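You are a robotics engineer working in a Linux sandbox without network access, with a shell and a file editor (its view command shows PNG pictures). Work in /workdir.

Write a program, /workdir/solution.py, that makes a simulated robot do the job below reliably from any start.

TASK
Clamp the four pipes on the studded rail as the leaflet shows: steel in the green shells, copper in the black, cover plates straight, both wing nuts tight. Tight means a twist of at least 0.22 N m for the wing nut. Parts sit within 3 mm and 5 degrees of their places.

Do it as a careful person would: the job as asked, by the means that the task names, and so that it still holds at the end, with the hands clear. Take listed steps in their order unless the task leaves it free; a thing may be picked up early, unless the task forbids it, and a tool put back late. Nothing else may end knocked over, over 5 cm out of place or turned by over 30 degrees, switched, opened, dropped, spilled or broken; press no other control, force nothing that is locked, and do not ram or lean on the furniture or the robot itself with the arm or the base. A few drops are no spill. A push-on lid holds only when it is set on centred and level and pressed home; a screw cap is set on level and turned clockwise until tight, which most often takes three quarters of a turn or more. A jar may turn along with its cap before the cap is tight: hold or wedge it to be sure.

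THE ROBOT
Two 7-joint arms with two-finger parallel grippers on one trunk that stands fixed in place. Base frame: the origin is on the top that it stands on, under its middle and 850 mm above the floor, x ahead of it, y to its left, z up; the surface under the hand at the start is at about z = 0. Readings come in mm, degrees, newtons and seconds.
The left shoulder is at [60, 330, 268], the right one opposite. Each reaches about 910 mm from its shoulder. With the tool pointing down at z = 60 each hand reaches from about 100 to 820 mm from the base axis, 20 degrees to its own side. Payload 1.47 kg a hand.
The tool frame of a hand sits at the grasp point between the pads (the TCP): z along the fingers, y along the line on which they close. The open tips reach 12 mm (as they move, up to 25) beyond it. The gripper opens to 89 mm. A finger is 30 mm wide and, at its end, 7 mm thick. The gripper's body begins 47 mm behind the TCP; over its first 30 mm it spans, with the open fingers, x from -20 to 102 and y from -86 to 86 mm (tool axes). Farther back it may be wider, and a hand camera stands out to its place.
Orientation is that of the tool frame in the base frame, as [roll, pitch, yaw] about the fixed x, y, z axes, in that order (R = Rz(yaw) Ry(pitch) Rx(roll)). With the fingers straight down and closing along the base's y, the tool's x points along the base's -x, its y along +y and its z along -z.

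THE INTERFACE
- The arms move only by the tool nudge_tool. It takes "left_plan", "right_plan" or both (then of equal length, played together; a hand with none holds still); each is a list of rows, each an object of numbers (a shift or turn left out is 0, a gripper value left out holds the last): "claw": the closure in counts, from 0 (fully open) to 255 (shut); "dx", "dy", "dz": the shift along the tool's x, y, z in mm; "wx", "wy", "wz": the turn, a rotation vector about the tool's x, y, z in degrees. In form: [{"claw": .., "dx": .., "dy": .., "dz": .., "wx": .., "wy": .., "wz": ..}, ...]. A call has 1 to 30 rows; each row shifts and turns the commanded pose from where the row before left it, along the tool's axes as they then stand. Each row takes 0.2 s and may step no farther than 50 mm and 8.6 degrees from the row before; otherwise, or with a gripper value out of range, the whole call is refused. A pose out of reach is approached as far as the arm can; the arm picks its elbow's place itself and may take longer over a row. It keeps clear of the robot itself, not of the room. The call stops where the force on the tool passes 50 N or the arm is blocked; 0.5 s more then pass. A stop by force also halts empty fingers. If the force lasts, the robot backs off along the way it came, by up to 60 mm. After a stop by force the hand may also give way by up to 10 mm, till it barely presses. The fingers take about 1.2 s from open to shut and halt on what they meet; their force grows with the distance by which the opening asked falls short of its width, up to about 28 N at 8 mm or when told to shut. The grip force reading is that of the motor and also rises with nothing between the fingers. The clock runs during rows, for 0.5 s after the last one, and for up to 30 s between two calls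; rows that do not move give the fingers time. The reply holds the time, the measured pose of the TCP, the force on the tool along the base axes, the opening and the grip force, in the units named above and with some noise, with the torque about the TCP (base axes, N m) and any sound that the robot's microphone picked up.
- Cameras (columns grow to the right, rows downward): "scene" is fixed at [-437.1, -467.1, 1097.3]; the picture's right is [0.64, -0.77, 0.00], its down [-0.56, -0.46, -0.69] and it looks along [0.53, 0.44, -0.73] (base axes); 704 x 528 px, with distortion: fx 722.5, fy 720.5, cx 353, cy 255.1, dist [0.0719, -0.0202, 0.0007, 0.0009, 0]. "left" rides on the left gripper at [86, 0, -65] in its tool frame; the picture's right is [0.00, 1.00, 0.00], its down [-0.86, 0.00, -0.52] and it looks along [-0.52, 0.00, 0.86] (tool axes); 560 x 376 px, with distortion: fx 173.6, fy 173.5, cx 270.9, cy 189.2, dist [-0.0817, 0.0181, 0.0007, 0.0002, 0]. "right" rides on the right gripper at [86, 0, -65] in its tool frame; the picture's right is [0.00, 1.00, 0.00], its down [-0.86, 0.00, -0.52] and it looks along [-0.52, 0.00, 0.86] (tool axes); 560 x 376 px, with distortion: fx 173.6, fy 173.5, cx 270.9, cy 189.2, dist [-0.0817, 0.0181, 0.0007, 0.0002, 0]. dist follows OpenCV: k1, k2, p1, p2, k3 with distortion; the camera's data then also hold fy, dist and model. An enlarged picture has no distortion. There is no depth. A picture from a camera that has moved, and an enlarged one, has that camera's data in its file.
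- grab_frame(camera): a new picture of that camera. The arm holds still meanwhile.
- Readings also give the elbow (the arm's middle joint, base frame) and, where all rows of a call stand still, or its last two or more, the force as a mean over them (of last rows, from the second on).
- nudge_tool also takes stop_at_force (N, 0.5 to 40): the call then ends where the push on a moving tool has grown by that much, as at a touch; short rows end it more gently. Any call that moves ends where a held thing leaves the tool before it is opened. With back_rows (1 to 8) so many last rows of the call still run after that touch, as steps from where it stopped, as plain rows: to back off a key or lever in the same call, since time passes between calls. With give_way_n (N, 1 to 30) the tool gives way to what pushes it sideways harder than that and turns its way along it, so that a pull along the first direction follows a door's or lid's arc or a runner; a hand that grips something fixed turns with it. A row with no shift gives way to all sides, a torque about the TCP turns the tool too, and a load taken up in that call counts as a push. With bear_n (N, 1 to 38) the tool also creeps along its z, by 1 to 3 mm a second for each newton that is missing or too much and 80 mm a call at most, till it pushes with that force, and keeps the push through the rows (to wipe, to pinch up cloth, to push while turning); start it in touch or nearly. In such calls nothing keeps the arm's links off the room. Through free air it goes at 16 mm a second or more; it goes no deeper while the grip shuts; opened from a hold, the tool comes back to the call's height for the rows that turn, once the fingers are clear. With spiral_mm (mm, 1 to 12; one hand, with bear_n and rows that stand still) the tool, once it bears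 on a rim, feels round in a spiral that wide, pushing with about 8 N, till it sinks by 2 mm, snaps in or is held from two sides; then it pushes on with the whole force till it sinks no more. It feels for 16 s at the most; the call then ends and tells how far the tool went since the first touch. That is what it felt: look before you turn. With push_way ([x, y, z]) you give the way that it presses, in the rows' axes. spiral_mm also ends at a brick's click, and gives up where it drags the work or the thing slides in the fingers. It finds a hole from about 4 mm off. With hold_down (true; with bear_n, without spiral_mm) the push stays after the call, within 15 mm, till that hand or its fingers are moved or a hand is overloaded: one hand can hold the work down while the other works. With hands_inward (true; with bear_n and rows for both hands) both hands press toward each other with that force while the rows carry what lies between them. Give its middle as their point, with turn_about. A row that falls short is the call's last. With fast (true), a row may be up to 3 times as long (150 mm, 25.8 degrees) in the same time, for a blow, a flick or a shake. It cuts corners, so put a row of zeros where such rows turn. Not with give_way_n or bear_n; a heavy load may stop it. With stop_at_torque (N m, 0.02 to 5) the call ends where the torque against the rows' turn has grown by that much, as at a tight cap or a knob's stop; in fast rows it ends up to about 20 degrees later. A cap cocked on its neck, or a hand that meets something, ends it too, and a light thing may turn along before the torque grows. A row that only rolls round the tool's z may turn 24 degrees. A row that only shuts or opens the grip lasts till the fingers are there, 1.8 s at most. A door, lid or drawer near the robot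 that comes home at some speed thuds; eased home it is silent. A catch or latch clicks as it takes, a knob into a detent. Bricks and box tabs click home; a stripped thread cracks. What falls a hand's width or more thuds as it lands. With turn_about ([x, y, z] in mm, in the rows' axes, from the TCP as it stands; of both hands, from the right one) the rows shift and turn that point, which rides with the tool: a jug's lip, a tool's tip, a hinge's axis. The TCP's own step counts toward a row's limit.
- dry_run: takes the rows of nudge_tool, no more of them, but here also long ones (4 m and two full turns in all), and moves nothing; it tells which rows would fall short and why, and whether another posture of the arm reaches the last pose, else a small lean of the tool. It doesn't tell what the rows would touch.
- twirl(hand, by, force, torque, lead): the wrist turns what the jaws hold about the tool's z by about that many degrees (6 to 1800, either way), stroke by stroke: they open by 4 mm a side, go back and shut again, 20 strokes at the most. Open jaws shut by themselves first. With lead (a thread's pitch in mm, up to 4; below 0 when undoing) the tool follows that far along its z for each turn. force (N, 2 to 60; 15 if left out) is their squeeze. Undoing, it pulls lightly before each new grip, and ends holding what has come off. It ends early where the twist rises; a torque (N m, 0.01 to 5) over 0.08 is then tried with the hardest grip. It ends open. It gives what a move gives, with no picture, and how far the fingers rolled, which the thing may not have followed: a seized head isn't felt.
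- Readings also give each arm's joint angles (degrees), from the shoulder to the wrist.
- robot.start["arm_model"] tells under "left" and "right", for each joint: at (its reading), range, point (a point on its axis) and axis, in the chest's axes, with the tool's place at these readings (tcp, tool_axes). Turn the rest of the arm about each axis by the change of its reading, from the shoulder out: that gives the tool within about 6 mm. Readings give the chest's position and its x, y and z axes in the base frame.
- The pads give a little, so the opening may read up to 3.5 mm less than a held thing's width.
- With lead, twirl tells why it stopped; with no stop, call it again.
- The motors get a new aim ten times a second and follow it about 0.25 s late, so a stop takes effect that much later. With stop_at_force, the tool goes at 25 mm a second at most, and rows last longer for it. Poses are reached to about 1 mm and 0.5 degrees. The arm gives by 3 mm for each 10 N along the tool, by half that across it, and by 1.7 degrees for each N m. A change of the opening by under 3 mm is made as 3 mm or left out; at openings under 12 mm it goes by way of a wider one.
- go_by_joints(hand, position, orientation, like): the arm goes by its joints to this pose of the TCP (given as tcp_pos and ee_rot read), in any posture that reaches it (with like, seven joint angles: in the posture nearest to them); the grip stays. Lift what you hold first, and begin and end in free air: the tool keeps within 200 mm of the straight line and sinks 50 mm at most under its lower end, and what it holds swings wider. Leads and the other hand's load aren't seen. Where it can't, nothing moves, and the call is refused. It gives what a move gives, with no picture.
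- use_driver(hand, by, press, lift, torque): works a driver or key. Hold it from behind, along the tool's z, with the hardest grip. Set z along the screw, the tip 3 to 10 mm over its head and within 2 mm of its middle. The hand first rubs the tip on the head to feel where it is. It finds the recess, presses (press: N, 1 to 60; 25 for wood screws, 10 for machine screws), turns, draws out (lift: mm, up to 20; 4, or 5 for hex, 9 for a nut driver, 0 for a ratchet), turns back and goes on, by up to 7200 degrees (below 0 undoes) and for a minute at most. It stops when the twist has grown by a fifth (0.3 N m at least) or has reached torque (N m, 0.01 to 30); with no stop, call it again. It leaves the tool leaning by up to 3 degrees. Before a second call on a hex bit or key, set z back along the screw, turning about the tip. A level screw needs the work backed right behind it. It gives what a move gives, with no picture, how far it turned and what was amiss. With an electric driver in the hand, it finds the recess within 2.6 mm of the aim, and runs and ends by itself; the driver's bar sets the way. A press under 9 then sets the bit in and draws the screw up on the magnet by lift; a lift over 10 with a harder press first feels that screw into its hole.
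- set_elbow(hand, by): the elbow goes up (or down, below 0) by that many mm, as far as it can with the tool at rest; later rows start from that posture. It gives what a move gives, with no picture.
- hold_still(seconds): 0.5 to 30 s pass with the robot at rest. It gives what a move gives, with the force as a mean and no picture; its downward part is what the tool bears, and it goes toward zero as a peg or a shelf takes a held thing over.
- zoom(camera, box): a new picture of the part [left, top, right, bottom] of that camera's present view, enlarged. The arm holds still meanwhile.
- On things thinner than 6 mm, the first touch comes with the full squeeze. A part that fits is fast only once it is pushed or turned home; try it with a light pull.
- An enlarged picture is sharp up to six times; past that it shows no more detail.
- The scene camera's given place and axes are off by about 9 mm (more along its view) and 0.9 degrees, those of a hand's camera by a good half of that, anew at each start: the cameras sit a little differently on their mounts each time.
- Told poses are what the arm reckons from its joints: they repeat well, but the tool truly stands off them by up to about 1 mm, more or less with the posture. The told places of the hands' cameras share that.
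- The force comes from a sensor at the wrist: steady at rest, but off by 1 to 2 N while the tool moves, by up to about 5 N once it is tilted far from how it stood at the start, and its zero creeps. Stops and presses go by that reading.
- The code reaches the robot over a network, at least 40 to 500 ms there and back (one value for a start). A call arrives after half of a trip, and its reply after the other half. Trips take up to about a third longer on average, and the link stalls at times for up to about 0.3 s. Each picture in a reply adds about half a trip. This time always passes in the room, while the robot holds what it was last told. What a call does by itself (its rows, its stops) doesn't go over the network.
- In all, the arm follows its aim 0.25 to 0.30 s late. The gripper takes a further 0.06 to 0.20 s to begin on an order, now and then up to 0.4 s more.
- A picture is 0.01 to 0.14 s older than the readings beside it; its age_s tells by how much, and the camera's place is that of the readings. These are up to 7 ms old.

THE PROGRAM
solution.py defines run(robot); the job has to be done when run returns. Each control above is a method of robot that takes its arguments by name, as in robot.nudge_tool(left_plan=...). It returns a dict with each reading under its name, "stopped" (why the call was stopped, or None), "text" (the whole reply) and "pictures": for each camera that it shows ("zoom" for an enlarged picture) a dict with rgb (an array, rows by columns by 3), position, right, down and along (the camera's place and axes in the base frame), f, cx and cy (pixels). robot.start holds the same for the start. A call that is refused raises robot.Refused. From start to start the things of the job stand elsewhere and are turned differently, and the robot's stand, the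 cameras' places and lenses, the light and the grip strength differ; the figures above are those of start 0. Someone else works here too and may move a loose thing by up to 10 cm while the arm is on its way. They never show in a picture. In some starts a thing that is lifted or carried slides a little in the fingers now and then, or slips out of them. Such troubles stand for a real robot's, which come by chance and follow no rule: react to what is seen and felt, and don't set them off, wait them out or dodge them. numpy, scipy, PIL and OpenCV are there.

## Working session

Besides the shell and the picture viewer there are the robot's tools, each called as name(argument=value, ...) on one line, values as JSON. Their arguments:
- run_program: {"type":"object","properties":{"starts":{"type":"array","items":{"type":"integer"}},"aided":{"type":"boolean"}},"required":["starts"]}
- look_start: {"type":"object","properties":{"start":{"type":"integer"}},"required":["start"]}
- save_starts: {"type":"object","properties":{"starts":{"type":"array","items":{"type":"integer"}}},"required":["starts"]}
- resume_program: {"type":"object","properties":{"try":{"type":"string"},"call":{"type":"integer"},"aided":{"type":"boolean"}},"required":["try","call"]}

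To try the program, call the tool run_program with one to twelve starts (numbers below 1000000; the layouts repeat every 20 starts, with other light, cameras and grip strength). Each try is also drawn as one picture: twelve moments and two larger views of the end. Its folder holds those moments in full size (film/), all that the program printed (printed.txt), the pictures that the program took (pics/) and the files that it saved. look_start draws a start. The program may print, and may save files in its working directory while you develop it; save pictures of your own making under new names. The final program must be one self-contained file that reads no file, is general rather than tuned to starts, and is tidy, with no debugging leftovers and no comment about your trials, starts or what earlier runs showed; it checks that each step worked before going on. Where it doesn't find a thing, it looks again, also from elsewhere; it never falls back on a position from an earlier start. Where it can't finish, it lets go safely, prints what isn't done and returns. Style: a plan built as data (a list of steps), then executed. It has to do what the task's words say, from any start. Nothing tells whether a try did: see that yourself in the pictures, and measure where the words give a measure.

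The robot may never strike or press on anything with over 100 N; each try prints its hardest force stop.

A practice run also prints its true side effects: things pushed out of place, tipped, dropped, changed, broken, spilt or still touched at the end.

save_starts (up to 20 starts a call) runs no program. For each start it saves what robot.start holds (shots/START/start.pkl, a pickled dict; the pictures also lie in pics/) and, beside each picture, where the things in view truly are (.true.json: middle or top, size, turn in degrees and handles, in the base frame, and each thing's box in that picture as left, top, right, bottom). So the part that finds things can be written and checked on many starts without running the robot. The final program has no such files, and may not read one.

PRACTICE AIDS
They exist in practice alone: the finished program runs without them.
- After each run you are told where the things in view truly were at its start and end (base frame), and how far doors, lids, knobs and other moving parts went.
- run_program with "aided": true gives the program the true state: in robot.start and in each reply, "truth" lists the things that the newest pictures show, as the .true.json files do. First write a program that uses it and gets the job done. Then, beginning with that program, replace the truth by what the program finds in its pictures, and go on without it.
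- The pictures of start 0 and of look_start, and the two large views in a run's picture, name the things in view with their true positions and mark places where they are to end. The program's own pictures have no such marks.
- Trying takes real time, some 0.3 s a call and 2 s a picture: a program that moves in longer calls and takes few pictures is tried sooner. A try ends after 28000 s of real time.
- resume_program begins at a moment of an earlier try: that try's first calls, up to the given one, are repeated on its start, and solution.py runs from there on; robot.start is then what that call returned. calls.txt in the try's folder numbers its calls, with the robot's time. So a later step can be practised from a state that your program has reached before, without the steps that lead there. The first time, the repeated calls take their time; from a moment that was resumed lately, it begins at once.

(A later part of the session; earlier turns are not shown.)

```bash
cd /workdir; cat src/d_hand.py src/e1_view.py
```

```text
# ---------------------------------------------------------------- arms

GAPS, CLAWS = [0, 4, 7.9, 18.8, 30, 37, 54.1, 71.9, 88.8], [255, 245, 230, 200, 170, 150, 100, 50, 0]
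WIDE_OPEN = GAPS[-1]
JOINT_WEIGHTS = np.array([1.0, 1.0, 0.8, 0.8, 0.6, 0.6, 0.35])
USUAL_POSTURE = np.array([0.0, -20.0, 0.0, 120.0, 0.0, 80.0, 0.0])
SCATTER = np.random.default_rng(0).normal(0, 1, (32, 7))
PARKED = np.array([56.0, -36.0, -50.0, 98.0, -27.0, 105.0, 0.0])
SELF_MARGIN = 26.0      # nearer to itself than this, the robot swerves or stalls
FIXED_BY_HABIT = np.array([0.2, 0.4, 0.4, 0.2, 0.5, 0.3, 0.0])


def between(a, b, count):
    """Poses on the straight way from a to b, without a itself."""
    six = untwist(inverse(a) @ b)
    return [a @ twist(six * (i + 1) / count) for i in range(count)]


def row(way=(0, 0, 0), spin=(0, 0, 0)):
    return dict(zip(('dx', 'dy', 'dz', 'wx', 'wy', 'wz'), map(float, (*way, *spin))))


class Cell:
    """The robot and what it knows of the bench."""

    def __init__(self, robot):
        self.robot, self.reading = robot, robot.start
        self.random = np.random.default_rng(0)
        self.board, self.rail, self.parts = None, None, []
        self.last_seen = {}     # for a kind, where one of its parts went missing
        self.eyes = {}          # for a spot on the bench, from where it was last looked at
        self.hands = [Hand(self, side) for side in ('right', 'left')]

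    def call(self, control, **arguments):
        try:
            reply = getattr(self.robot, control)(**arguments)
        except self.robot.Refused as refusal:
            raise Refusal(f'{control} was refused: {refusal}') from refusal
        if 'left_tcp_pos' in reply:
            self.reading = reply
        return reply

    def count(self, kind):
        return sum(part.kind is kind for part in self.parts)

    def lose(self, part):
        self.parts.remove(part)
        self.last_seen[part.kind] = np.r_[part.pose[:2, 3], BOARD_TOP]

    def screens(self, without=None):
        """What may hide a part: the tall things on the bench, and the parts that are not carried."""
        if self.board is None:
            return ROBOT_FEET + UNSEEN
        absent = [without] + [hand.load for hand in self.hands]
        return (ROBOT_FEET + moved(self.board, TALL_FIXTURE) + moved(self.rail, RAIL_SOLIDS)
                + [solid for part in self.parts if part not in absent for solid in part.solids()])

    def solids(self, without=None):
        """All that stands on the bench."""
        return [TABLE] + ([] if self.board is None else moved(self.board, FLAT_FIXTURE)) + self.screens(without)

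    def robot_solids(self):
        """The mast and the arms up to their wrists, roughly."""
        balls = [np.c_[hand.chain.balls(hand.joints[None])[0][0], hand.chain.ball_radius][:-5] for hand in self.hands]
        return [(shift(*ball[:3]), np.full(3, 0.85 * ball[3])) for ball in np.vstack([*balls, MAST_BALLS])]

    def ground(self, points):
        """The height of what lies under each point."""
        local = apply(inverse(self.board), points)[..., :2]
        return np.max([(pose[2, 3] + half[2]) * (np.abs(local - pose[:2, 3]) < half[:2] - 2).all(-1) for pose, half in SUPPORTS], 0)


class Hand:
    """An arm with its gripper."""

    def __init__(self, cell, side):
        self.cell, self.side = cell, side
        start = cell.robot.start
        self.chain = Chain(start['arm_model'][side], shift(*start['chest position']), side == 'left')
        self.aim, self.camera = self.pose, CAMERA
        self.load, self.load_pose = None, None      # the part in the fingers, and its pose in the tool's frame
        self.load_origin, self.load_seen = None, None       # where it was taken, and how the camera last showed it held

    def read(self, name):
        return np.array(self.cell.reading[f'{self.side}_{name}'], float)

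    @property
    def pose(self):
        pose = shift(*self.read('tcp_pos'))
        pose[:3, :3] = Rotation.from_euler('xyz', self.read('ee_rot'), degrees=True).as_matrix()
        return pose

    @property
    def joints(self):
        return self.read('joint angles')

    @property
    def gap(self):
        return float(self.read('finger_gap'))

    @property
    def other(self):
        return next(hand for hand in self.cell.hands if hand is not self)

    def body(self):
        """The gripper and its load as balls in the tool's frame."""
        balls = gripper_balls(self.gap)
        if self.load:
            carried = self.load.kind.balls
            balls = np.vstack([balls, np.c_[apply(self.load_pose, carried[:, :3]), carried[:, 3]]])
        return balls

    def balls(self, joints, body):
        """The arm and a body on its tool, for each posture, as centres and radii."""
        arm, tools = self.chain.balls(joints)
        return np.concatenate([arm, apply(tools, body[:, :3])], 1), np.r_[self.chain.ball_radius, body[:, 3]]

    def room(self, joints, body, other_joints=PARKED, without=None):
        """For each posture, how much room the arm has from the bench, and from the mast, the other arm and itself."""
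        centres, radii = self.balls(joints, body)
        its_centres, its_radii = self.other.balls(other_joints[None], self.other.body())
        link = np.r_[self.chain.ball_link, np.full(len(body), 7)]
        moving, far, near = link > 1, link > 4, link < 3
        robot = np.min([distance_between_balls(centres, radii, its_centres[0], its_radii),
                        distance_between_balls(centres[:, moving], radii[moving], MAST_BALLS[:, :3], MAST_BALLS[:, 3]),
                        distance_between_balls(centres[:, far], radii[far], centres[:, near], radii[near])], 0)
        bench = (distance_to_boxes(centres[:, moving], self.cell.solids(without)) - radii[moving]).min(1)
        return bench, robot - SELF_MARGIN

    def postures(self, poses, body, margin=0.0, like=PARKED, without=None):
        """Costs and postures at the first pose from which the tool can go on through the others, best first."""
        seeds = np.vstack([like, self.joints, self.joints + 30 * SCATTER[:10], USUAL_POSTURE + 45 * SCATTER])
        first, able = self.chain.solve(poses[0], seeds)
        first = joints = first[able & (self.chain.slack(first) > 8)]
        worst = np.full(len(first), 50.0)
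        for pose in poses:
            if not len(first):
                return []
            following, able = self.chain.solve(pose, joints)
            bench, robot = self.room(following, body, without=without)
            ease = np.minimum(robot - margin / 2, 2 * self.chain.slack(following) - 16)
            able &= (np.abs(following - joints).max(1) < 60) & (ease > 0) & (bench > margin)
            first, joints, worst = first[able], following[able], np.minimum(worst, ease)[able]
        cost = (np.linalg.norm((first - self.joints) * JOINT_WEIGHTS, axis=1) / 2 + 3000 / (worst + 8)
                + np.linalg.norm((first - USUAL_POSTURE) * FIXED_BY_HABIT, axis=1))
        found = []
        for i in np.argsort(cost):
            if all(np.abs(first[i] - joints).max() > 12 for _, joints in found):
                found.append((cost[i], first[i]))
        return found

    def route(self, goal, margin):
        """Postures that lead to the goal along free, straight ways in the joints; None if none is found."""
        body, nodes, known = self.body(), [self.joints, goal], {}
        ends = np.minimum(np.min(self.room(np.array(nodes), body, self.other.joints), 0) - 1, margin)
        end_points = self.chain.balls(np.array(nodes))[1][:, :3, 3]

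        def free(joints):
            away = np.linalg.norm(self.chain.balls(joints)[1][:, None, :3, 3] - end_points, axis=2)
            return np.min(self.room(joints, body, self.other.joints), 0) > np.minimum((ends + 0.15 * away).min(1), margin)

        def way_is_free(i, j):
            if (i, j) not in known:
                count = int(np.abs((nodes[i] - nodes[j]) * JOINT_WEIGHTS).max() / 1.5) + 3
                known[i, j] = known[j, i] = free(np.linspace(nodes[i], nodes[j], count)).all()
            return known[i, j]

        for spread in (None, 0, 50, 80, 120, 200):
            if spread is not None:
                extra = self.way_points(nodes[0], goal, spread)
                nodes += list(extra[free(extra)]) if len(extra) else []
            lengths = np.linalg.norm((np.array(nodes)[:, None] - np.array(nodes)) * JOINT_WEIGHTS, axis=2) + 15
            queue, reached = [(0.0, 0.0, [0])], set()
            while queue:
                _, length, path = heapq.heappop(queue)
                if path[-1] in reached or (len(path) > 1 and not way_is_free(*path[-2:])):
                    continue
                if path[-1] == 1:
                    return [nodes[i] for i in path]
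                reached.add(path[-1])
                for i in set(range(len(nodes))) - reached:
                    total = length + lengths[path[-1], i]
                    heapq.heappush(queue, (total + lengths[i, 1] * (i != 1), total, path + [i]))
        return None

    def way_points(self, start, goal, spread):
        """Postures between two others, with the tool raised, and scattered by so many mm."""
        found, random = [], self.cell.random
        for share, rise in itertools.product((0, 0, 0.33, 0.67, 1, 1), (20, 70, 160, 280)):
            seed = start + share * (goal - start) + random.normal(0, spread / 8, 7)
            joints, able = self.chain.solve(shift(*random.normal(0, spread, 2), rise) @ self.chain.tool(seed), [seed], 10)
            found += list(joints[able & (self.chain.slack(joints) > 8)])
        return np.unique(found, axis=0)

    def travel(self, poses, like=PARKED):
        """Goes through free air to the first pose, in a posture that suits the others too."""
        self.other.park()
        self.go_to([joints for _, joints in self.postures(poses, gripper_balls(self.gap), like=like)[:4]])

    def park(self):
        if np.abs(self.joints - PARKED).max() > 10:
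            self.go_to([PARKED])

    def go_to(self, postures):
        """Takes up the first of these postures to which there is a free way."""
        for margin, joints in itertools.product((18.0, 6.0), postures):
            if way := self.route(joints, margin):
                for start, end in zip(way, way[1:]):
                    self.swing(start, end)
                return
        raise Trouble(f'the {self.side} arm finds no free way')

    def swing(self, start, end):
        """Goes straight in the joints, in stages that keep the tool near its own straight line and that the robot accepts."""
        points, goal = self.chain.balls(np.linspace(start, end, 9))[1][:, :3, 3], self.chain.tool(end)
        bulge = np.linalg.norm(points - np.linspace(points[0], points[-1], 9), axis=1).max()
        if bulge < 120 and points[:, 2].min() > points[[0, -1], 2].min() - 30:
            with contextlib.suppress(Refusal):
                angles = Rotation.from_matrix(goal[:3, :3]).as_euler('xyz', degrees=True)
                return self.arrive(self.move('go_by_joints', hand=self.side, position=goal[:3, 3].tolist(),
                                             orientation=angles.tolist(), like=end.tolist()), goal)
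        if np.abs(end - start).max() < 20:
            return self.glide(goal)
        self.swing(start, (start + end) / 2)
        self.swing((start + end) / 2, end)

    def move(self, control, **arguments):
        """Makes a move, tells why it stopped, if it did, and minds that the load is still held."""
        gap = self.gap
        stopped = self.cell.call(control, **arguments)['stopped']
        self.aim = self.pose
        if part := self.load:
            part.pose = self.pose @ self.load_pose
            if 'left the tool' in str(stopped) or self.gap < max(gap - 6, gap / 2):
                self.load = None
                self.cell.lose(part)
                raise Trouble(f'the {part.kind.name} slipped out of the fingers')
        return stopped

    def arrive(self, stopped, goal):
        distance, degrees = apart(goal, self.pose)
        if stopped or distance > 4 or degrees > 3:
            raise Trouble(f'the {self.side} arm did not get there: {stopped or "it fell short"}')
        self.aim = goal

    def nudge(self, rows, **options):
        return self.move('nudge_tool', **{f'{self.side}_plan': rows}, **options)

    def rows(self, goal, step):
        distance, degrees = apart(self.aim, goal)
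        poses = [self.aim] + between(self.aim, goal, int(np.clip(max(distance / step, degrees / 7), 0, 29)) + 1)
        return [row(*np.split(untwist(inverse(a) @ b), 2)) for a, b in zip(poses, poses[1:])]

    def glide(self, goal, step=25.0):
        """Goes straight to a pose."""
        self.arrive(self.nudge(self.rows(goal, step)), goal)

    def approach(self, goal):
        """Goes straight to a pose that is near to things, ready to stop at a touch."""
        self.arrive(self.nudge(self.rows(goal, 5), stop_at_force=7), goal)

    def retreat(self, goal):
        """Goes straight toward a pose in free air, as far as the arm can."""
        self.nudge(self.rows(goal, 20))

    def feel(self, goal, force=4.0, step=4.0):
        """Goes slowly toward a pose, and tells whether a touch ended the way."""
        touched = bool(self.nudge(self.rows(goal, step), stop_at_force=force))
        if not touched:
            self.aim = goal
        return touched

    def press(self, force, rows, way=-UP, **options):
        """Bears down, or another way, through these rows."""
        return self.nudge(rows, bear_n=force, push_way=(way @ self.aim[:3, :3]).tolist(), **options)

    def claw(self, closure):
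        aim = self.aim
        if not self.nudge([{'claw': closure}]):
            self.aim = aim

    def open(self, gap):
        self.load = None
        if abs(gap - self.gap) > 2:
            self.claw(round(float(np.interp(gap, GAPS, CLAWS))))

    def shut(self):
        self.claw(255)

# ---------------------------------------------------------------- pictures

CAMERA = shift(86, 0, -65) @ turn(y=-31.24) @ turn(z=90)      # the hand camera in the tool's frame, as built
BINS = 8                # the directions into which edges are sorted


def blur(image, sigma):
    return cv2.GaussianBlur(image, (0, 0), sigma)


def sample(image, pixels):
    flat = pixels.reshape(1, -1, 2) if pixels.ndim == 2 else pixels
    values = cv2.remap(image, flat.astype(np.float32), None, cv2.INTER_LINEAR, borderMode=cv2.BORDER_REPLICATE)
    return values[0] if pixels.ndim == 2 else values


class View:
    """An enlarged picture from a hand's camera."""

    def __init__(self, picture, hand):
        self.hand, self.tool, self.gap = hand, hand.pose, hand.gap
        self.rgb, self.focal, self.centre = picture['rgb'], picture['f'], np.array([picture['cx'], picture['cy']])
        self.size = np.array(self.rgb.shape[1::-1])
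        self.smooth = blur(self.rgb.astype(np.float32), 1.0)
        self.tone = np.log(self.smooth + 30)
        self.cache = {}
        self.robot = self.fingers() + hand.cell.robot_solids()

    @property
    def camera(self):
        return self.tool @ self.hand.camera

    def pixels(self, points):
        """Where points of the camera's frame show."""
        return points[..., :2] / np.maximum(points[..., 2:], 1.0) * self.focal + self.centre

    def where(self, points):
        """Where points of the base frame show."""
        return self.pixels(apply(inverse(self.camera), points))

    def shows(self, pixels, border=2):
        return ((pixels > border) & (pixels < self.size - 1 - border)).all(-1)

    def point(self, pixel, height):
        """The point at this height that shows at a pixel."""
        ray = self.camera[:3, :3] @ np.r_[(pixel - self.centre) / self.focal, 1]
        return self.camera[:3, 3] + ray * (height - self.camera[2, 3]) / ray[2]

    def scale(self, point):
        """Pixels for each mm at a point of the base frame."""
        return self.focal / max(apply(inverse(self.camera), point)[2], 1.0)

    def likeness(self, colour):
        """How much each pixel looks like a colour, from 0 to 1."""
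        if colour not in self.cache:
            self.cache[colour] = colour_likeness(self.smooth, colour)
        return self.cache[colour]

    def edges(self):
        """For each direction, how clearly a sharp edge runs across it at each pixel, from 0 to 1."""
        if 'edges' not in self.cache:
            across, down = (cv2.Sobel(self.tone, cv2.CV_32F, *order) / 8 for order in ((1, 0), (0, 1)))
            xx, xy, yy = (blur((a * b).sum(2), 0.7) for a, b in ((across, across), (across, down), (down, down)))
            grain = np.sqrt(np.percentile(xx + yy, 30))
            maps = []
            for heading in np.arange(BINS) * np.pi / BINS:
                c, s = np.cos(heading), np.sin(heading)
                power = np.maximum(xx * c * c + 2 * xy * c * s + yy * s * s, 0).astype(np.float32)
                ridge = np.maximum(np.sqrt(power) - 0.8 * blur(np.sqrt(power), 3.5) - grain, 0)
                maps.append(np.minimum(ridge / 0.025, 1) * (power / (xx + yy + 1e-9)) ** 2)
            self.cache['edges'] = np.array(maps, np.float32)
        return self.cache['edges']

    def fingers(self):
        """The fingers as solids."""
        y, z = self.gap / 2, finger_reach(self.gap)
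        pieces = [((-16.5, y, -40), (16.5, y + 7, z)), ((-7, y, -40), (7, y + 14, z - 8)), ((-20, y - 2, -60), (22, y + 30, z - 36))]
        return [box(np.multiply(low, (1, side, 1)), np.multiply(high, (1, side, 1)), self.tool) for low, high in pieces for side in (1, -1)]


def colour_likeness(rgb, colour):
    red, green, blue = np.moveaxis(rgb, -1, 0) + 8
    light = rgb.mean(-1) + 8
    warmth = (red - blue) / (red + blue)
    if colour == 'green':
        likeness = ((green - np.maximum(red, blue)) / green - 0.06) / 0.12
    elif colour == 'black':
        likeness = np.minimum((0.75 - light / np.percentile(light, 70)) / 0.2, (0.24 - np.abs(warmth)) / 0.08)
        likeness = np.minimum(likeness, 1 - colour_likeness(rgb, 'green'))
    elif colour == 'brass':
        likeness = np.minimum((warmth - 0.1) / 0.1, (green / red - 0.6) / 0.1)
    elif colour == 'copper':
        likeness = np.minimum((warmth - 0.1) / 0.1, (0.75 - green / red) / 0.1)
    elif colour == 'wood':
        likeness = (warmth - 0.15) / 0.15
    else:
        likeness = np.minimum((0.22 - np.abs(warmth)) / 0.1, 1 - colour_likeness(rgb, 'green'))
    return np.clip(likeness, 0, 1).astype(np.float32)


def hidden_by(solids, eye, points):
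    """Which points one of the solids hides from the eye."""
    hidden = np.zeros(len(points), bool)
    for pose, half in solids:
        back = inverse(pose)
        start = apply(back, eye)
        ways = apply(back, points) - start + 1e-9
        first, second = (-half - start) / ways, (half - start) / ways
        enter, leave = np.minimum(first, second).max(1), np.maximum(first, second).min(1)
        hidden |= (enter < leave) & (leave > 0) & (enter < 1 - 1.5 / np.linalg.norm(ways, axis=1))
    return hidden


def in_the_way(views, solids, point, radius):
    """The solids that may hide something within a radius of a point."""
    return [(pose, half) for pose, half in solids
            if any(hidden_by([(pose, half + radius)], view.camera[:3, 3], point[None])[0] for view in views)]


def snap(hand, points, margin):
    """A view that holds these points of the base frame, with a margin round them."""
    lens = hand.cell.robot.start['pictures'][hand.side]
    size = np.array(lens['rgb'].shape[1::-1], float)
    local = apply(inverse(hand.pose @ hand.camera), np.reshape(points, (-1, 3)))
    local = (local[:, None] + margin * np.array([(1, 0, 0), (-1, 0, 0), (0, 1, 0), (0, -1, 0)])).reshape(-1, 3)
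    local[:, :2] = np.clip(local[:, :2] / np.maximum(local[:, 2:], 1), -1.7, 1.7)
    local[:, 2] = 1
    matrix = np.array([[lens['f'], 0, lens['cx']], [0, lens['fy'], lens['cy']], [0, 0, 1]])
    raw = cv2.projectPoints(local, np.zeros(3), np.zeros(3), matrix, np.array(lens['dist'], float))[0][:, 0]
    half = size / 2 * np.clip((np.ptp(raw, axis=0) / size).max(), 1 / 6, 0.9)
    middle = np.clip((raw.min(0) + raw.max(0)) / 2, half, size - half)
    frame = np.round(np.r_[middle - half, middle + half]).astype(int).tolist()
    return View(hand.cell.call('zoom', camera=hand.side, box=frame)['pictures']['zoom'], hand)


def sight_poses(hand, point, distance, slants, unlike, solids):
    """Tool poses from which the camera sees a point freely, with their costs, the nearest first."""
    options = []
    for yaw, bearing, slant in itertools.product(range(0, 360, 30), (0, 45, -45, 90, -90), slants):
        way = apply(turn(z=yaw + bearing) @ turn(y=-slant), UP)
        tool = turn(z=yaw) @ DOWN
        tool[:3, 3] = point + distance * way - apply(tool, hand.camera[:3, 3])
        if unlike is None or angle(way, unlike - point) > 28:
            options.append((sum(apart(hand.pose, tool)) + 3 * (slant - slants[0]) ** 2 / 10 + abs(bearing), tool, way))
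    costs, tools, ways = map(np.array, zip(*options))
    reaches = np.arange(45, distance, 15.0)
    hidden = np.maximum(30 * (1 - reaches / distance) - distance_to_boxes(point + reaches[:, None] * ways[:, None], solids), 0).max(1)
    costs += 30 * hidden
    free = finger_room(solids, tools, [hand.gap]) > 25
    return [(costs[i], tools[i]) for i in np.argsort(costs) if free[i]]


def go_to_see(cell, point, distance, slants, unlike=None, without=None):
    """Takes a camera to a clear sight of a point, from another side than `unlike`; returns its hand, or None."""
    for hand in cell.hands[::-1] if point[1] > 300 else cell.hands:
        for _, tool in sight_poses(hand, point, distance, slants, unlike, cell.solids(without))[:25]:
            if postures := hand.postures([tool], hand.body(), margin=24):
                with contextlib.suppress(Trouble):
                    hand.travel([tool], postures[0][1])
                    return hand
    return None
```

```bash
cd /workdir; cat src/e2_fit.py src/e3_find.py src/e4_setup.py
```

```text
# ---------------------------------------------------------------- fitting shapes to pictures

class Outline:
    """The edges of a shape that show in a view, when it has a pose (local) in the camera's frame."""

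    def __init__(self, view, shape, local, solids=(), every=1):
        rays = unit(inverse(local)[:3, 3] - shape.points)
        first, second = (rays * shape.first).sum(1), (rays * shape.second).sum(1)
        chosen = np.flatnonzero((first * second < 0) | (shape.sharp & (first > 0) & (second > 0)))[::every]
        points, rays, ways = shape.points[chosen], rays[chosen], shape.ways[chosen]
        bulge, outward = unit(shape.first[chosen] + shape.second[chosen]), np.cross(ways, rays)
        weights = np.linalg.norm(outward, axis=1) * shape.spacing * every
        outward = unit(outward) * np.where((outward * bulge).sum(1) < 0, -1, 1)[:, None]
        march = rays[:, None] * np.geomspace(0.7, 2 * shape.half.max(), 14)[:, None]
        rim = (first * second < 0)[chosen] & ~shape.holds((points + 0.8 * outward)[:, None] - march).any(1)
        seen = apply(local, points)
        pixels = view.pixels(seen)
        along, out = (view.pixels(apply(local, points + 0.2 * way)) - pixels for way in (ways, outward))
        normals = unit(along[:, ::-1] * (1, -1))
        normals *= np.where((normals * out).sum(1) < 0, -1, 1)[:, None]
        keep = ~shape.holds((points + 0.5 * bulge)[:, None] + march).any(1)
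        self.length = weights[keep].sum()
        if solids:
            keep &= view.shows(pixels) & ~hidden_by(solids, view.camera[:3, 3], apply(view.camera, seen))
        self.view, self.points, self.pixels, self.normals = view, points[keep], pixels[keep], normals[keep]
        self.rim, self.weights, self.scales = rim[keep], weights[keep], view.focal / np.maximum(seen[keep, 2], 1)
        self.bins = np.round(np.arctan2(*self.normals.T[::-1]) * BINS / np.pi).astype(int) % BINS

    def contrast(self, colour, pixels, steps):
        """The likeness to a colour a step inside and a step outside the edge."""
        likeness = self.view.likeness(colour)
        return sample(likeness, pixels - steps), sample(likeness, pixels + steps)

    def matches(self, colour, reach):
        """For each point, the pixel within reach that is likeliest its edge, and how much that counts."""
        span = np.maximum(reach * self.scales, 2.0)
        steps = span[:, None] * np.linspace(-1, 1, int(np.clip(4 * span.max(), 9, 61)) | 1)
        line = self.pixels[:, None] + steps[..., None] * self.normals[:, None]
        across, along = self.normals[:, None], self.normals[:, None, ::-1] * (1, -1)
        slope = sum(sample(self.view.tone, line + 0.7 * across + k * along) - sample(self.view.tone, line - 0.7 * across + k * along)
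                    for k in (-1.5, 0, 1.5))
        strength = np.linalg.norm(slope, axis=2) / 4.2
        merit = np.sqrt(np.minimum(strength, 0.15)) * np.exp(-0.7 * (steps / span[:, None]) ** 2)
        if colour:
            inner, outer = self.contrast(colour, line, across * np.maximum(0.8 * self.scales, 2)[:, None, None])
            merit *= np.where(self.rim[:, None], 0.4 + 0.3 * inner + np.maximum(inner - outer, 0), 1)
        peaks = (strength[:, 1:-1] > strength[:, :-2]) & (strength[:, 1:-1] >= strength[:, 2:])
        rows, best = np.arange(len(steps)), np.argmax(merit[:, 1:-1] * peaks, 1) + 1
        before, peak, after = (strength[rows, best + k] for k in (-1, 0, 1))
        fine = np.clip(0.5 * (before - after) / np.minimum(before - 2 * peak + after, -1e-9), -0.5, 0.5)
        offsets = steps[rows, best] + fine * (steps[:, 1] - steps[:, 0])
        weights = self.weights * peaks.any(1) * np.clip((peak - 0.008) / 0.04, 0, 1)
        return self.pixels + offsets[:, None] * self.normals, weights

    def evidence(self, colour):
        """How many mm of edge speak for the shape being there, less those that speak against it."""
        if not len(self.points):
            return 0.0
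        steps = np.maximum(0.6 * self.scales, 1.0)[:, None, None] * np.linspace(-1, 1, 5)[:, None]
        line = np.clip(np.round(self.pixels[:, None] + steps * self.normals[:, None]), 0, self.view.size - 1).astype(int)
        merit = self.view.edges()[self.bins[:, None], line[..., 1], line[..., 0]].max(1) - 0.35
        if colour:
            inner, outer = self.contrast(colour, self.pixels, self.normals * np.maximum(1.2 * self.scales, 2)[:, None])
            merit += self.rim * (inner - 0.4 * outer - 0.6)
        return float(merit @ self.weights)


def adjust(sights, spread, reaches):
    """The parameters with which the shapes fit their views best.

    A sight is (view, shape, colour, solids, place); place turns the parameters into the shape's
    pose in the camera's frame. The spread tells how far from zero each parameter is likely to be.
    """
    spread = np.array(spread, float)
    values = np.zeros(len(spread))
    for reach in reaches:
        slopes, misfits, weights = [], [], []
        for view, shape, colour, solids, place in sights:
            outline = Outline(view, shape, place(values), solids, every=1 + (reach > 2))
            if not len(outline.points):
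                continue
            targets, weight = outline.matches(colour, reach)
            trials = np.array([place(values + step) for step in np.vstack([0 * values, 0.01 * np.diag(spread)])])
            across = ((view.pixels(apply(trials, outline.points)) - targets) * outline.normals).sum(2) / outline.scales
            slopes.append((across[1:] - across[0]).T / 0.01)
            misfits.append(across[0])
            weights.append(weight)
        if not slopes:
            break
        slopes, misfits, weights = np.vstack(slopes), np.concatenate(misfits), np.concatenate(weights)
        step, tolerance = np.zeros(len(spread)), max(reach / 3.5, 0.25)
        for _ in range(6):
            trust = weights / (1 + ((misfits + slopes @ step) / tolerance) ** 2) / tolerance ** 2 / 10
            step = -np.linalg.solve((slopes.T * trust) @ slopes + np.eye(len(spread)), (slopes.T * trust) @ misfits + values / spread)
        values = values + step * spread
    return values


def nudged(pose, six, axes=np.eye(4)):
    """A pose shifted along, and turned about its own middle round, the given axes."""
    frame = axes.copy()
    frame[:3, 3] = pose[:3, 3]
    return frame @ twist(six) @ inverse(frame) @ pose


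def refine(views, shape, colour, pose, spread, reaches, solids=(), axes=np.eye(4)):
    """The pose near the given one that fits the views best."""
    sights = [(view, shape, colour, [*solids, *view.fingers()], lambda six, back=inverse(view.camera): back @ nudged(pose, six, axes))
              for view in views]
    return nudged(pose, adjust(sights, spread, reaches), axes)


def judge(views, shape, colour, pose, solids=()):
    """The evidence for a pose, for each mm of edge that ought to show, and in all."""
    outlines = [Outline(view, shape, inverse(view.camera) @ pose, [*solids, *view.fingers()]) for view in views]
    evidence = sum(outline.evidence(colour) for outline in outlines)
    return evidence / (sum(max(outline.weights.sum(), 0.5 * outline.length) for outline in outlines) + 1), evidence


class Scanner:
    """A coarse map of a view, for sliding outlines over it."""

    def __init__(self, view, colour, scale, cell):
        self.view, self.shrink, self.cell = view, min(1.0, 1 / (scale * cell)), max(cell, 1 / scale)
        wide = np.ones((int(1.2 * cell * scale) * 2 + 1,) * 2, np.uint8)
        maps = [blur(cv2.dilate(edges, wide), 0.7 * cell * scale) - 0.4 for edges in view.edges()]
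        maps += [view.likeness(colour) - 0.7, 0.1 - 0.4 * view.likeness(colour)] if colour else [0 * maps[0]] * 2
        self.maps = np.array([cv2.resize(layer, None, fx=self.shrink, fy=self.shrink, interpolation=cv2.INTER_AREA) for layer in maps])
        self.windows = {}

    def slide(self, outline, radius):
        """The best merit of an outline within a radius (mm) of where it is, and the shift in pixels that has it."""
        reach = int(radius / self.cell) + 1
        if reach not in self.windows:
            padded = np.pad(self.maps, [(0, 0)] + [(2 * reach + 1,) * 2] * 2, constant_values=-0.03)
            self.windows[reach] = np.lib.stride_tricks.sliding_window_view(padded, (2 * reach + 1,) * 2, (1, 2))
        windows, rim = self.windows[reach], outline.rim
        steps = outline.normals[rim] * 1.8 * self.cell * outline.scales[rim, None]
        pixels = np.vstack([outline.pixels, outline.pixels[rim] - steps, outline.pixels[rim] + steps])
        layers = np.r_[outline.bins, np.repeat([BINS, BINS + 1], rim.sum())]
        weights = np.r_[outline.weights, outline.weights[rim], outline.weights[rim]].astype(np.float32)
        cells = np.clip(np.round((pixels + 0.5) * self.shrink - 0.5).astype(int) + reach + 1, 0, np.array(windows.shape[2:0:-1]) - 1)
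        merits = np.tensordot(weights, windows[layers, cells[:, 1], cells[:, 0]], 1)
        row, column = np.unravel_index(np.argmax(merits), merits.shape)
        return float(merits[row, column]), np.array([column - reach, row - reach]) / self.shrink

    def place(self, shape, pose, radius, every=3):
        """The best merit of a shape when it is slid level from a pose, and the pose that has it."""
        view = self.view
        merit, pixels = self.slide(Outline(view, shape, inverse(view.camera) @ pose, every=every), radius)
        return merit, shift(*view.point(view.where(pose[:3, 3]) + pixels, pose[2, 3]) - pose[:3, 3]) @ pose

# ---------------------------------------------------------------- finding parts

@dataclass
class Fit:
    quality: float
    evidence: float
    pose: np.ndarray


def laid(kind, pose, height):
    """A pose raised or lowered until the part's lowest point is at a height."""
    return shift(z=height - apply(pose, kind.shape.corners)[:, 2].min()) @ pose


def seated(cell, kind, pose, eye):
    """A pose slid along the line of sight until the part touches what is under it."""
    way = (pose[:3, 3] - eye) / (eye[2] - pose[2, 3])
    steps = np.arange(-30, 40, 0.2)[:, None, None] * way
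    points = apply(pose, kind.shape.points[::3]) + steps
    touching = (points[..., 2] <= cell.ground(points) + 0.1).any(1)
    return shift(*steps[np.argmax(touching), 0]) @ pose


def lying_poses(cell, kind, point, margin):
    """The poses in which a part may lie at a point: flat on something, or leaning over the board's edge."""
    bases = [(np.eye(4), float(cell.ground(point)))]
    local = apply(inverse(cell.board @ BOARD[0]), point)[:2]
    for axis, beyond in enumerate(np.abs(local) - BOARD[1][:2]):
        if -margin < beyond < kind.shape.half[0]:
            edge = np.cross(UP, cell.board[:3, axis] * np.sign(local[axis]))
            bases += [(twist([0, 0, 0, *edge * tilt]), 0.0) for tilt in (14, 28)]
    for rest, (tilt, height) in itertools.product(kind.rests, bases):
        for yaw in np.arange(0, 180 if abs(rest[2, 2]) > 0.99 else 360, kind.yaw_step):
            yield laid(kind, shift(*point) @ tilt @ turn(z=yaw) @ rest, height)


def fit_part(views, kind, pose, solids, spread, reaches, axes=np.eye(4)):
    """The fit near a pose; the spread is along and round the given axes."""
    pose = refine(views, kind.shape, kind.colour, pose, spread, reaches, solids, axes)
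    return Fit(*judge(views, kind.shape, kind.colour, pose, solids), pose)


def fit_pipe(view, kind, pose, solids, along, aside):
    """The fit of a pipe that may lie so far along and aside from a pose, by the coloured caps on its ends."""
    tint, eye = view.tone @ np.float32(kind.cap_tint), view.camera[:3, 3]
    ring = np.array([(x, *point) for x in (-109, 109) for point in arc(0, 0, kind.shape.half[1], count=73)])
    points, normals = apply(pose, ring), unit(ring * (0, 1, 1)) @ pose[:3, :3].T
    facing = (unit(eye - points) * normals).sum(1) > 0.25
    seen = facing & view.shows(view.where(points), 6) & ~hidden_by([*solids, *view.fingers()], eye, points)
    if seen.sum() < 10:
        return Fit(0.0, 0.0, pose)
    for fineness in (1, 0.25):
        steps = [np.linspace(-reach, reach, count) * fineness for reach, count in ((along, 25), (aside, 13), (aside / 2, 7))]
        moves = np.array(list(itertools.product(*steps)))
        trials = np.array([pose @ twist([x, y, 0, 0, 0, yaw]) for x, y, yaw in moves])
        inner, cap, outer = (sample(tint, view.where(apply(trials, ring[seen] * (1 + x / 109, 1, 1)))) for x in (-2.5, 0, 2.5))
        merits = (cap - 0.6 * inner - 0.4 * outer).sum(1)
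        pose = trials[np.argmax(merits * (1 - moves ** 2 @ (0, 0.003, 0.015)))]
    return Fit(merits.max() / max(seen.sum(), 0.5 * facing.sum()), merits.max(), pose)


def polish(cell, views, kind, pose, solids):
    """The best fit of a lying part near a pose; it lies flat unless a tilt fits clearly better."""
    eye, depth = views[0].camera[:3, 3], 0.01 if len(views) < 2 else 2
    if kind.cap_tint:
        return fit_pipe(views[-1], kind, seated(cell, kind, pose, eye), solids, 10, 8)
    free = fit_part(views, kind, seated(cell, kind, pose, eye), solids, [4, 4, depth, 7, 7, 7], [4, 3, 2, 1.5])
    free = fit_part(views, kind, seated(cell, kind, free.pose, eye), solids, [3, 3, depth, 5, 5, 5], [2, 1.2, 0.8])
    ups = [(rest @ twin)[2, :3] for rest in kind.rests for twin in kind.twins]
    up = min(ups, key=lambda up: angle(up, free.pose[2, :3]))
    if angle(up, free.pose[2, :3]) > 7:
        return free
    level = seated(cell, kind, free.pose @ aligning(up, free.pose[2, :3]), eye)
    flat = fit_part(views, kind, level, solids, [3, 3, 0.01, 0.01, 0.01, 4], [2.5, 1.5, 1, 0.8])
    return flat if flat.quality > free.quality - 0.07 else free


def level_wings(cell, pose):
    """A nut's pose with its wings as level as the ground lets them be: it rolls at the least touch."""
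    ups = [(rest @ twin)[2, :3] for rest in NUT.rests for twin in NUT.twins if rest[2, 0] == 0]
    level = pose @ aligning(min(ups, key=lambda up: angle(up, pose[2, :3])), pose[2, :3])
    height = cell.ground(pose[:3, 3] + [(*edge, 0) for edge in arc(0, 0, 4)]).max()
    for roll in sorted(range(-36, 37, 3), key=abs):
        trial = laid(NUT, level @ turn(z=roll), height)
        points = apply(trial, NUT.shape.points)
        if (points[:, 2] > cell.ground(points) - 0.5).all():
            return trial
    return pose


def identify(cell, views, kind, point, radius, guess=None, without=None):
    """The best fit of a part within a radius of a point, in any way that it may lie."""
    solids = in_the_way(views, cell.screens(without), point, radius + kind.shape.half[0])
    expected = [] if guess is None else [polish(cell, views, kind, guess, solids)]
    if expected and kind.cap_tint:
        return expected[0]
    scanners = [Scanner(view, kind.colour, view.scale(point), kind.grain) for view in views]
    trials = [scanners[0].place(kind.shape, pose, radius) for pose in lying_poses(cell, kind, point, radius)]
    trials.sort(key=lambda trial: -trial[0])
    for scanner in scanners[1:]:
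        eye = views[0].camera[:3, 3]
        trials = [(merit + scanner.place(kind.shape, seated(cell, kind, pose, eye), 4)[0], pose) for merit, pose in trials[:40]]
        trials.sort(key=lambda trial: -trial[0])
    fits = expected + [polish(cell, views, kind, pose, solids) for _, pose in trials[:kind.trials]]
    fit = max(fits, key=lambda fit: fit.evidence)
    return Fit(fit.quality, fit.evidence, level_wings(cell, fit.pose)) if kind is NUT else fit


def signs_of(view, kind, size):
    """For each pixel, how much it looks like a piece of a part of this kind and size."""
    span = size * view.scale(view.point(view.size / 2, 20))
    edges = np.sort([blur(layer, 0.35 * span) for layer in view.edges()], 0)
    if kind is NUT:
        return blur(cv2.dilate(view.likeness(kind.colour), np.ones((9, 9))), 0.2 * span) * edges[:4].mean(0) / 0.25
    return view.likeness(kind.colour) * np.minimum(edges[-1 if kind.cap_tint else -3] / 0.04, 1)


def likely_points(cell, view, kind):
    """Points at which a view may show a part that is not yet known, the likeliest first."""
    step, size = 3, min(kind.shape.half[0], 40)
    xs, ys = np.meshgrid(np.arange(-300, 320, step), np.arange(-620, 560, step), indexing='ij')
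    grid = apply(cell.board, np.c_[xs.ravel(), ys.ravel(), np.full(xs.size, 20)])
    pixels = view.where(grid).reshape(*xs.shape, 2)
    signs = sample(signs_of(view, kind, size), pixels) * view.shows(pixels)
    while True:
        lit = np.flatnonzero(signs > 0.02)
        hiding = [(pose, half + 5) for pose, half in cell.screens() + view.robot]
        signs.flat[lit[hidden_by(hiding, view.camera[:3, 3], grid[lit])]] = 0
        heap = blur(signs, 0.45 * size / step)
        if heap.max() < 0.12:
            return
        point = grid[np.argmax(heap)]
        signs[np.linalg.norm(grid - point, axis=1).reshape(xs.shape) < size] = 0
        yield point


def examine(cell, hand, kind, point, radius, guess=None):
    """Looks closely round a point, and adds the part that shows there, if there is a new one."""
    fit = identify(cell, [snap(hand, point, kind.shape.half[0] + radius)], kind, point, radius, guess)
    if fit.quality > kind.least and distance_to_boxes(fit.pose[None, :3, 3], cell.screens())[0] > 6:
        cell.parts.append(Part(kind, fit.pose))
        return True
    return False


def discover(cell, view, kind):
    """Adds the parts that a view shows, at their places on the board or elsewhere."""
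    for home in apply(cell.board, np.reshape(kind.homes, (-1, 3))):
        if view.shows(view.where(home), 30) and distance_to_boxes(home[None], cell.screens())[0] > 3:
            examine(cell, view.hand, kind, home, 8, shift(*home - cell.board[:3, 3]) @ cell.board)
    failures = 0
    for point in likely_points(cell, view, kind):
        if failures > 2 or cell.count(kind) >= kind.count:
            break
        failures += not examine(cell, view.hand, kind, point, 0.5 * kind.shape.half[0] + 6)


def survey(cell, kinds, near=None):
    """Looks over the bench, from one side and then from another, until all parts of these kinds are known."""
    spots, views = list(apply(cell.board, SPOTS)), []
    if near is not None:
        spots = [near, near] + sorted(spots, key=lambda spot: np.linalg.norm(spot - near))
    for spot in spots * 2:
        missing, key = [kind for kind in kinds if cell.count(kind) < kind.count], tuple(np.round(spot / 20))
        if not missing:
            break
        if hand := go_to_see(cell, spot, 310, (14, 4, 26), unlike=cell.eyes.get(key)):
            views.append(snap(hand, spot, 190))
            cell.eyes[key] = views[-1].camera[:3, 3]
            for kind in missing:
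                discover(cell, views[-1], kind)
    return views

# ---------------------------------------------------------------- finding the board and the rail

CLEAR_HEIGHT = 400.0        # at this height the fingers are above all that stands on the bench


def fit_camera(views, camera):
    """The camera's place on the tool, near a guess, from which the fingers would show as they do."""
    shapes = [finger_shape(view.gap) for view in views]
    for spread, reaches in (([6, 6, 8, 0.01, 0.01, 0.01], [9, 6, 4, 2.5, 1.5, 1]), ([3, 3, 3, 0.6, 0.6, 0.6], [1.5, 1, 0.7, 0.7])):
        sights = [(view, shape, 'black', [], lambda six: inverse(camera @ twist(six))) for view, shape in zip(views, shapes)]
        camera = camera @ twist(adjust(sights, spread, reaches))
    outlines = [Outline(view, shape, inverse(camera)) for view, shape in zip(views, shapes)]
    evidence = sum(outline.evidence('black') for outline in outlines)
    return Fit(evidence / (sum(outline.weights.sum() for outline in outlines) + 1), evidence, camera)


def calibrate(hand):
    """Finds how a hand's camera sits on its mount; where the fingers show poorly, against another background."""
    guesses = [CAMERA] + [CAMERA @ shift(x, y, z) for x, y in arc(0, 0, 8, count=7) for z in (-7, 7)]
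    fits = []
    for yaw in (None, 180, 0):
        if yaw is not None:
            hand.travel([shift(320, hand.chain.points[0, 1] / 2, CLEAR_HEIGHT) @ turn(z=yaw) @ DOWN])
        views = []
        for gap in (30, WIDE_OPEN):
            hand.open(gap)
            corners = itertools.product((16, -16), (hand.gap / 2 + 10, -hand.gap / 2 - 10), (finger_reach(hand.gap), -12))
            views.append(snap(hand, apply(hand.pose, list(corners)), 14))
        fits += [fit_camera(views, guess) for guess in guesses]
        best = max(fits, key=lambda fit: fit.quality)
        if best.quality > 0.45:
            break
    if best.quality < 0.2:
        raise Trouble(f'the {hand.side} camera does not show its fingers')
    hand.camera = best.pose


def match_board(view):
    """The board's pose at which its outline best parts grey from wood, and how many mm of it do."""
    step, low, high = 4, np.array([-300, -1000]), np.array([900, 1100])
    xs, ys = np.meshgrid(*map(np.arange, low, high, (step, step)), indexing='ij')
    pixels = view.where(np.dstack([xs, ys, np.full(xs.shape, BOARD_TOP / 2)]))
    wood = (sample(view.likeness('wood'), pixels) - 0.5) * view.shows(pixels)
    across, along = np.meshgrid(*[np.arange(-150, 151) * step] * 2, indexing='ij')
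    matches = []
    for yaw in np.arange(-24, 25, 1.5):
        local = apply(inverse(turn(z=yaw) @ BOARD[0]), np.dstack([across, along, 0 * along]))
        beyond = (np.abs(local[..., :2]) - BOARD[1][:2]).max(-1)
        merits = cv2.filter2D(wood, -1, np.sign(beyond) * (np.abs(beyond) < 16), borderType=cv2.BORDER_CONSTANT)
        best = np.argmax(merits)
        matches.append((merits.flat[best] * step * step / 16, shift(xs.flat[best], ys.flat[best]) @ turn(z=yaw)))
    return max(matches, key=lambda match: match[0])


def refine_board(cell, views, spread, reaches):
    cell.board = refine(views, BOARD_SHAPE, 'steel', cell.board, [spread, spread, 0.01, 0.01, 0.01, spread / 4], reaches, cell.screens())


def find_board(cell):
    hand = cell.hands[0]
    for y in (0, -150, 150):
        hand.travel([shift(310, y, CLEAR_HEIGHT) @ turn(z=180) @ DOWN])
        view = snap(hand, (250, y, 0), 700)
        length, board = match_board(view)
        if length > 600:
            cell.board = cell.rail = board
            refine_board(cell, [view], 5, [10, 6, 4, 3])
            cell.rail = cell.board
            return
    raise Trouble('the board was not found')


def fit_rail(cell, views, rail, spread, reaches):
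    """The fit of the rail and the shells on it, near a pose."""
    placed = [part for part in cell.parts if part.placed]
    pieces = [(RAIL, None, shift(z=SEAT), None)] + [(part.kind.shape, part.kind.colour, inverse(cell.rail) @ part.pose, part)
                                                    for part in placed if part.kind in (GREEN, BLACK)]
    others = {piece[3]: [solid for part in cell.parts if part is not piece[3] and part.pose[2, 3] > SEAT for solid in part.solids()]
              for piece in pieces}
    sights = [(view, shape, colour, moved(rail @ inverse(cell.rail), others[part]) + view.fingers(),
               lambda six, seen=inverse(view.camera) @ rail, place=place: seen @ twist(six) @ place)
              for view in views for shape, colour, place, part in pieces]
    six = adjust(sights, spread, reaches)
    outlines = [(Outline(view, shape, place(six), solids), colour) for view, shape, colour, solids, place in sights]
    evidence = sum(outline.evidence(colour) for outline, colour in outlines)
    return Fit(evidence / (sum(outline.weights.sum() for outline, _ in outlines) + 50), evidence, rail @ twist(six))


def find_rail(cell):
    """Measures the rail from two opposite sides, so that the camera's errors cancel."""
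    hand = cell.hands[0]
    for radius, yaws, height in ((25, 6, 255), (120, 40, 330)):
        views = []
        for yaw, x in ((180, 30), (0, -10)):
            hand.travel([cell.rail @ shift(x, 0, height) @ turn(z=yaw) @ DOWN])
            views.append(snap(hand, apply(cell.rail, [(x, y, SEAT) for x in (-50, 50) for y in (-100, 100)]), radius))
        top = cell.rail @ shift(z=SEAT)
        scanner = Scanner(views[0], None, views[0].scale(top[:3, 3]), 1.2)
        _, top = max((scanner.place(RAIL, top @ turn(z=yaw), radius) for yaw in np.arange(-yaws, yaws + 1, 1.5)), key=lambda trial: trial[0])
        fit = max((fit_rail(cell, views, guess, [3, 3, 2, 0.01, 0.01, 1.5], [4, 3, 2, 1.5, 1, 1, 0.7])
                   for guess in (top @ shift(z=-SEAT), cell.rail)), key=lambda fit: fit.evidence)
        if fit.quality > 0.1:
            move_rail(cell, shift(z=-fit.pose[2, 3]) @ fit.pose)
            return
    raise Trouble('the rail was not found')


def move_rail(cell, rail):
    for part in cell.parts:
        if part.pose[2, 3] > SEAT:
            part.pose = rail @ inverse(cell.rail) @ part.pose
    cell.rail = rail


def get_ready(cell):
    """Finds the board, the rail and the parts."""
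    for hand in cell.hands:
        hand.retreat(shift(z=max(CLEAR_HEIGHT - hand.aim[2, 3], 0)) @ hand.aim)
    for hand in cell.hands:
        calibrate(hand)
    find_board(cell)
    find_rail(cell)
    views = survey(cell, [PLATE, GREEN, BLACK, NUT]) + survey(cell, [COPPER, STEEL], apply(cell.board, STEEL.homes[1]))
    refine_board(cell, views, 3, [4, 3, 2, 1.5, 1])
    if apart(cell.board, cell.rail)[0] < 8:
        cell.board = shift(*cell.rail[:3, 3] - cell.board[:3, 3]) @ cell.board
```

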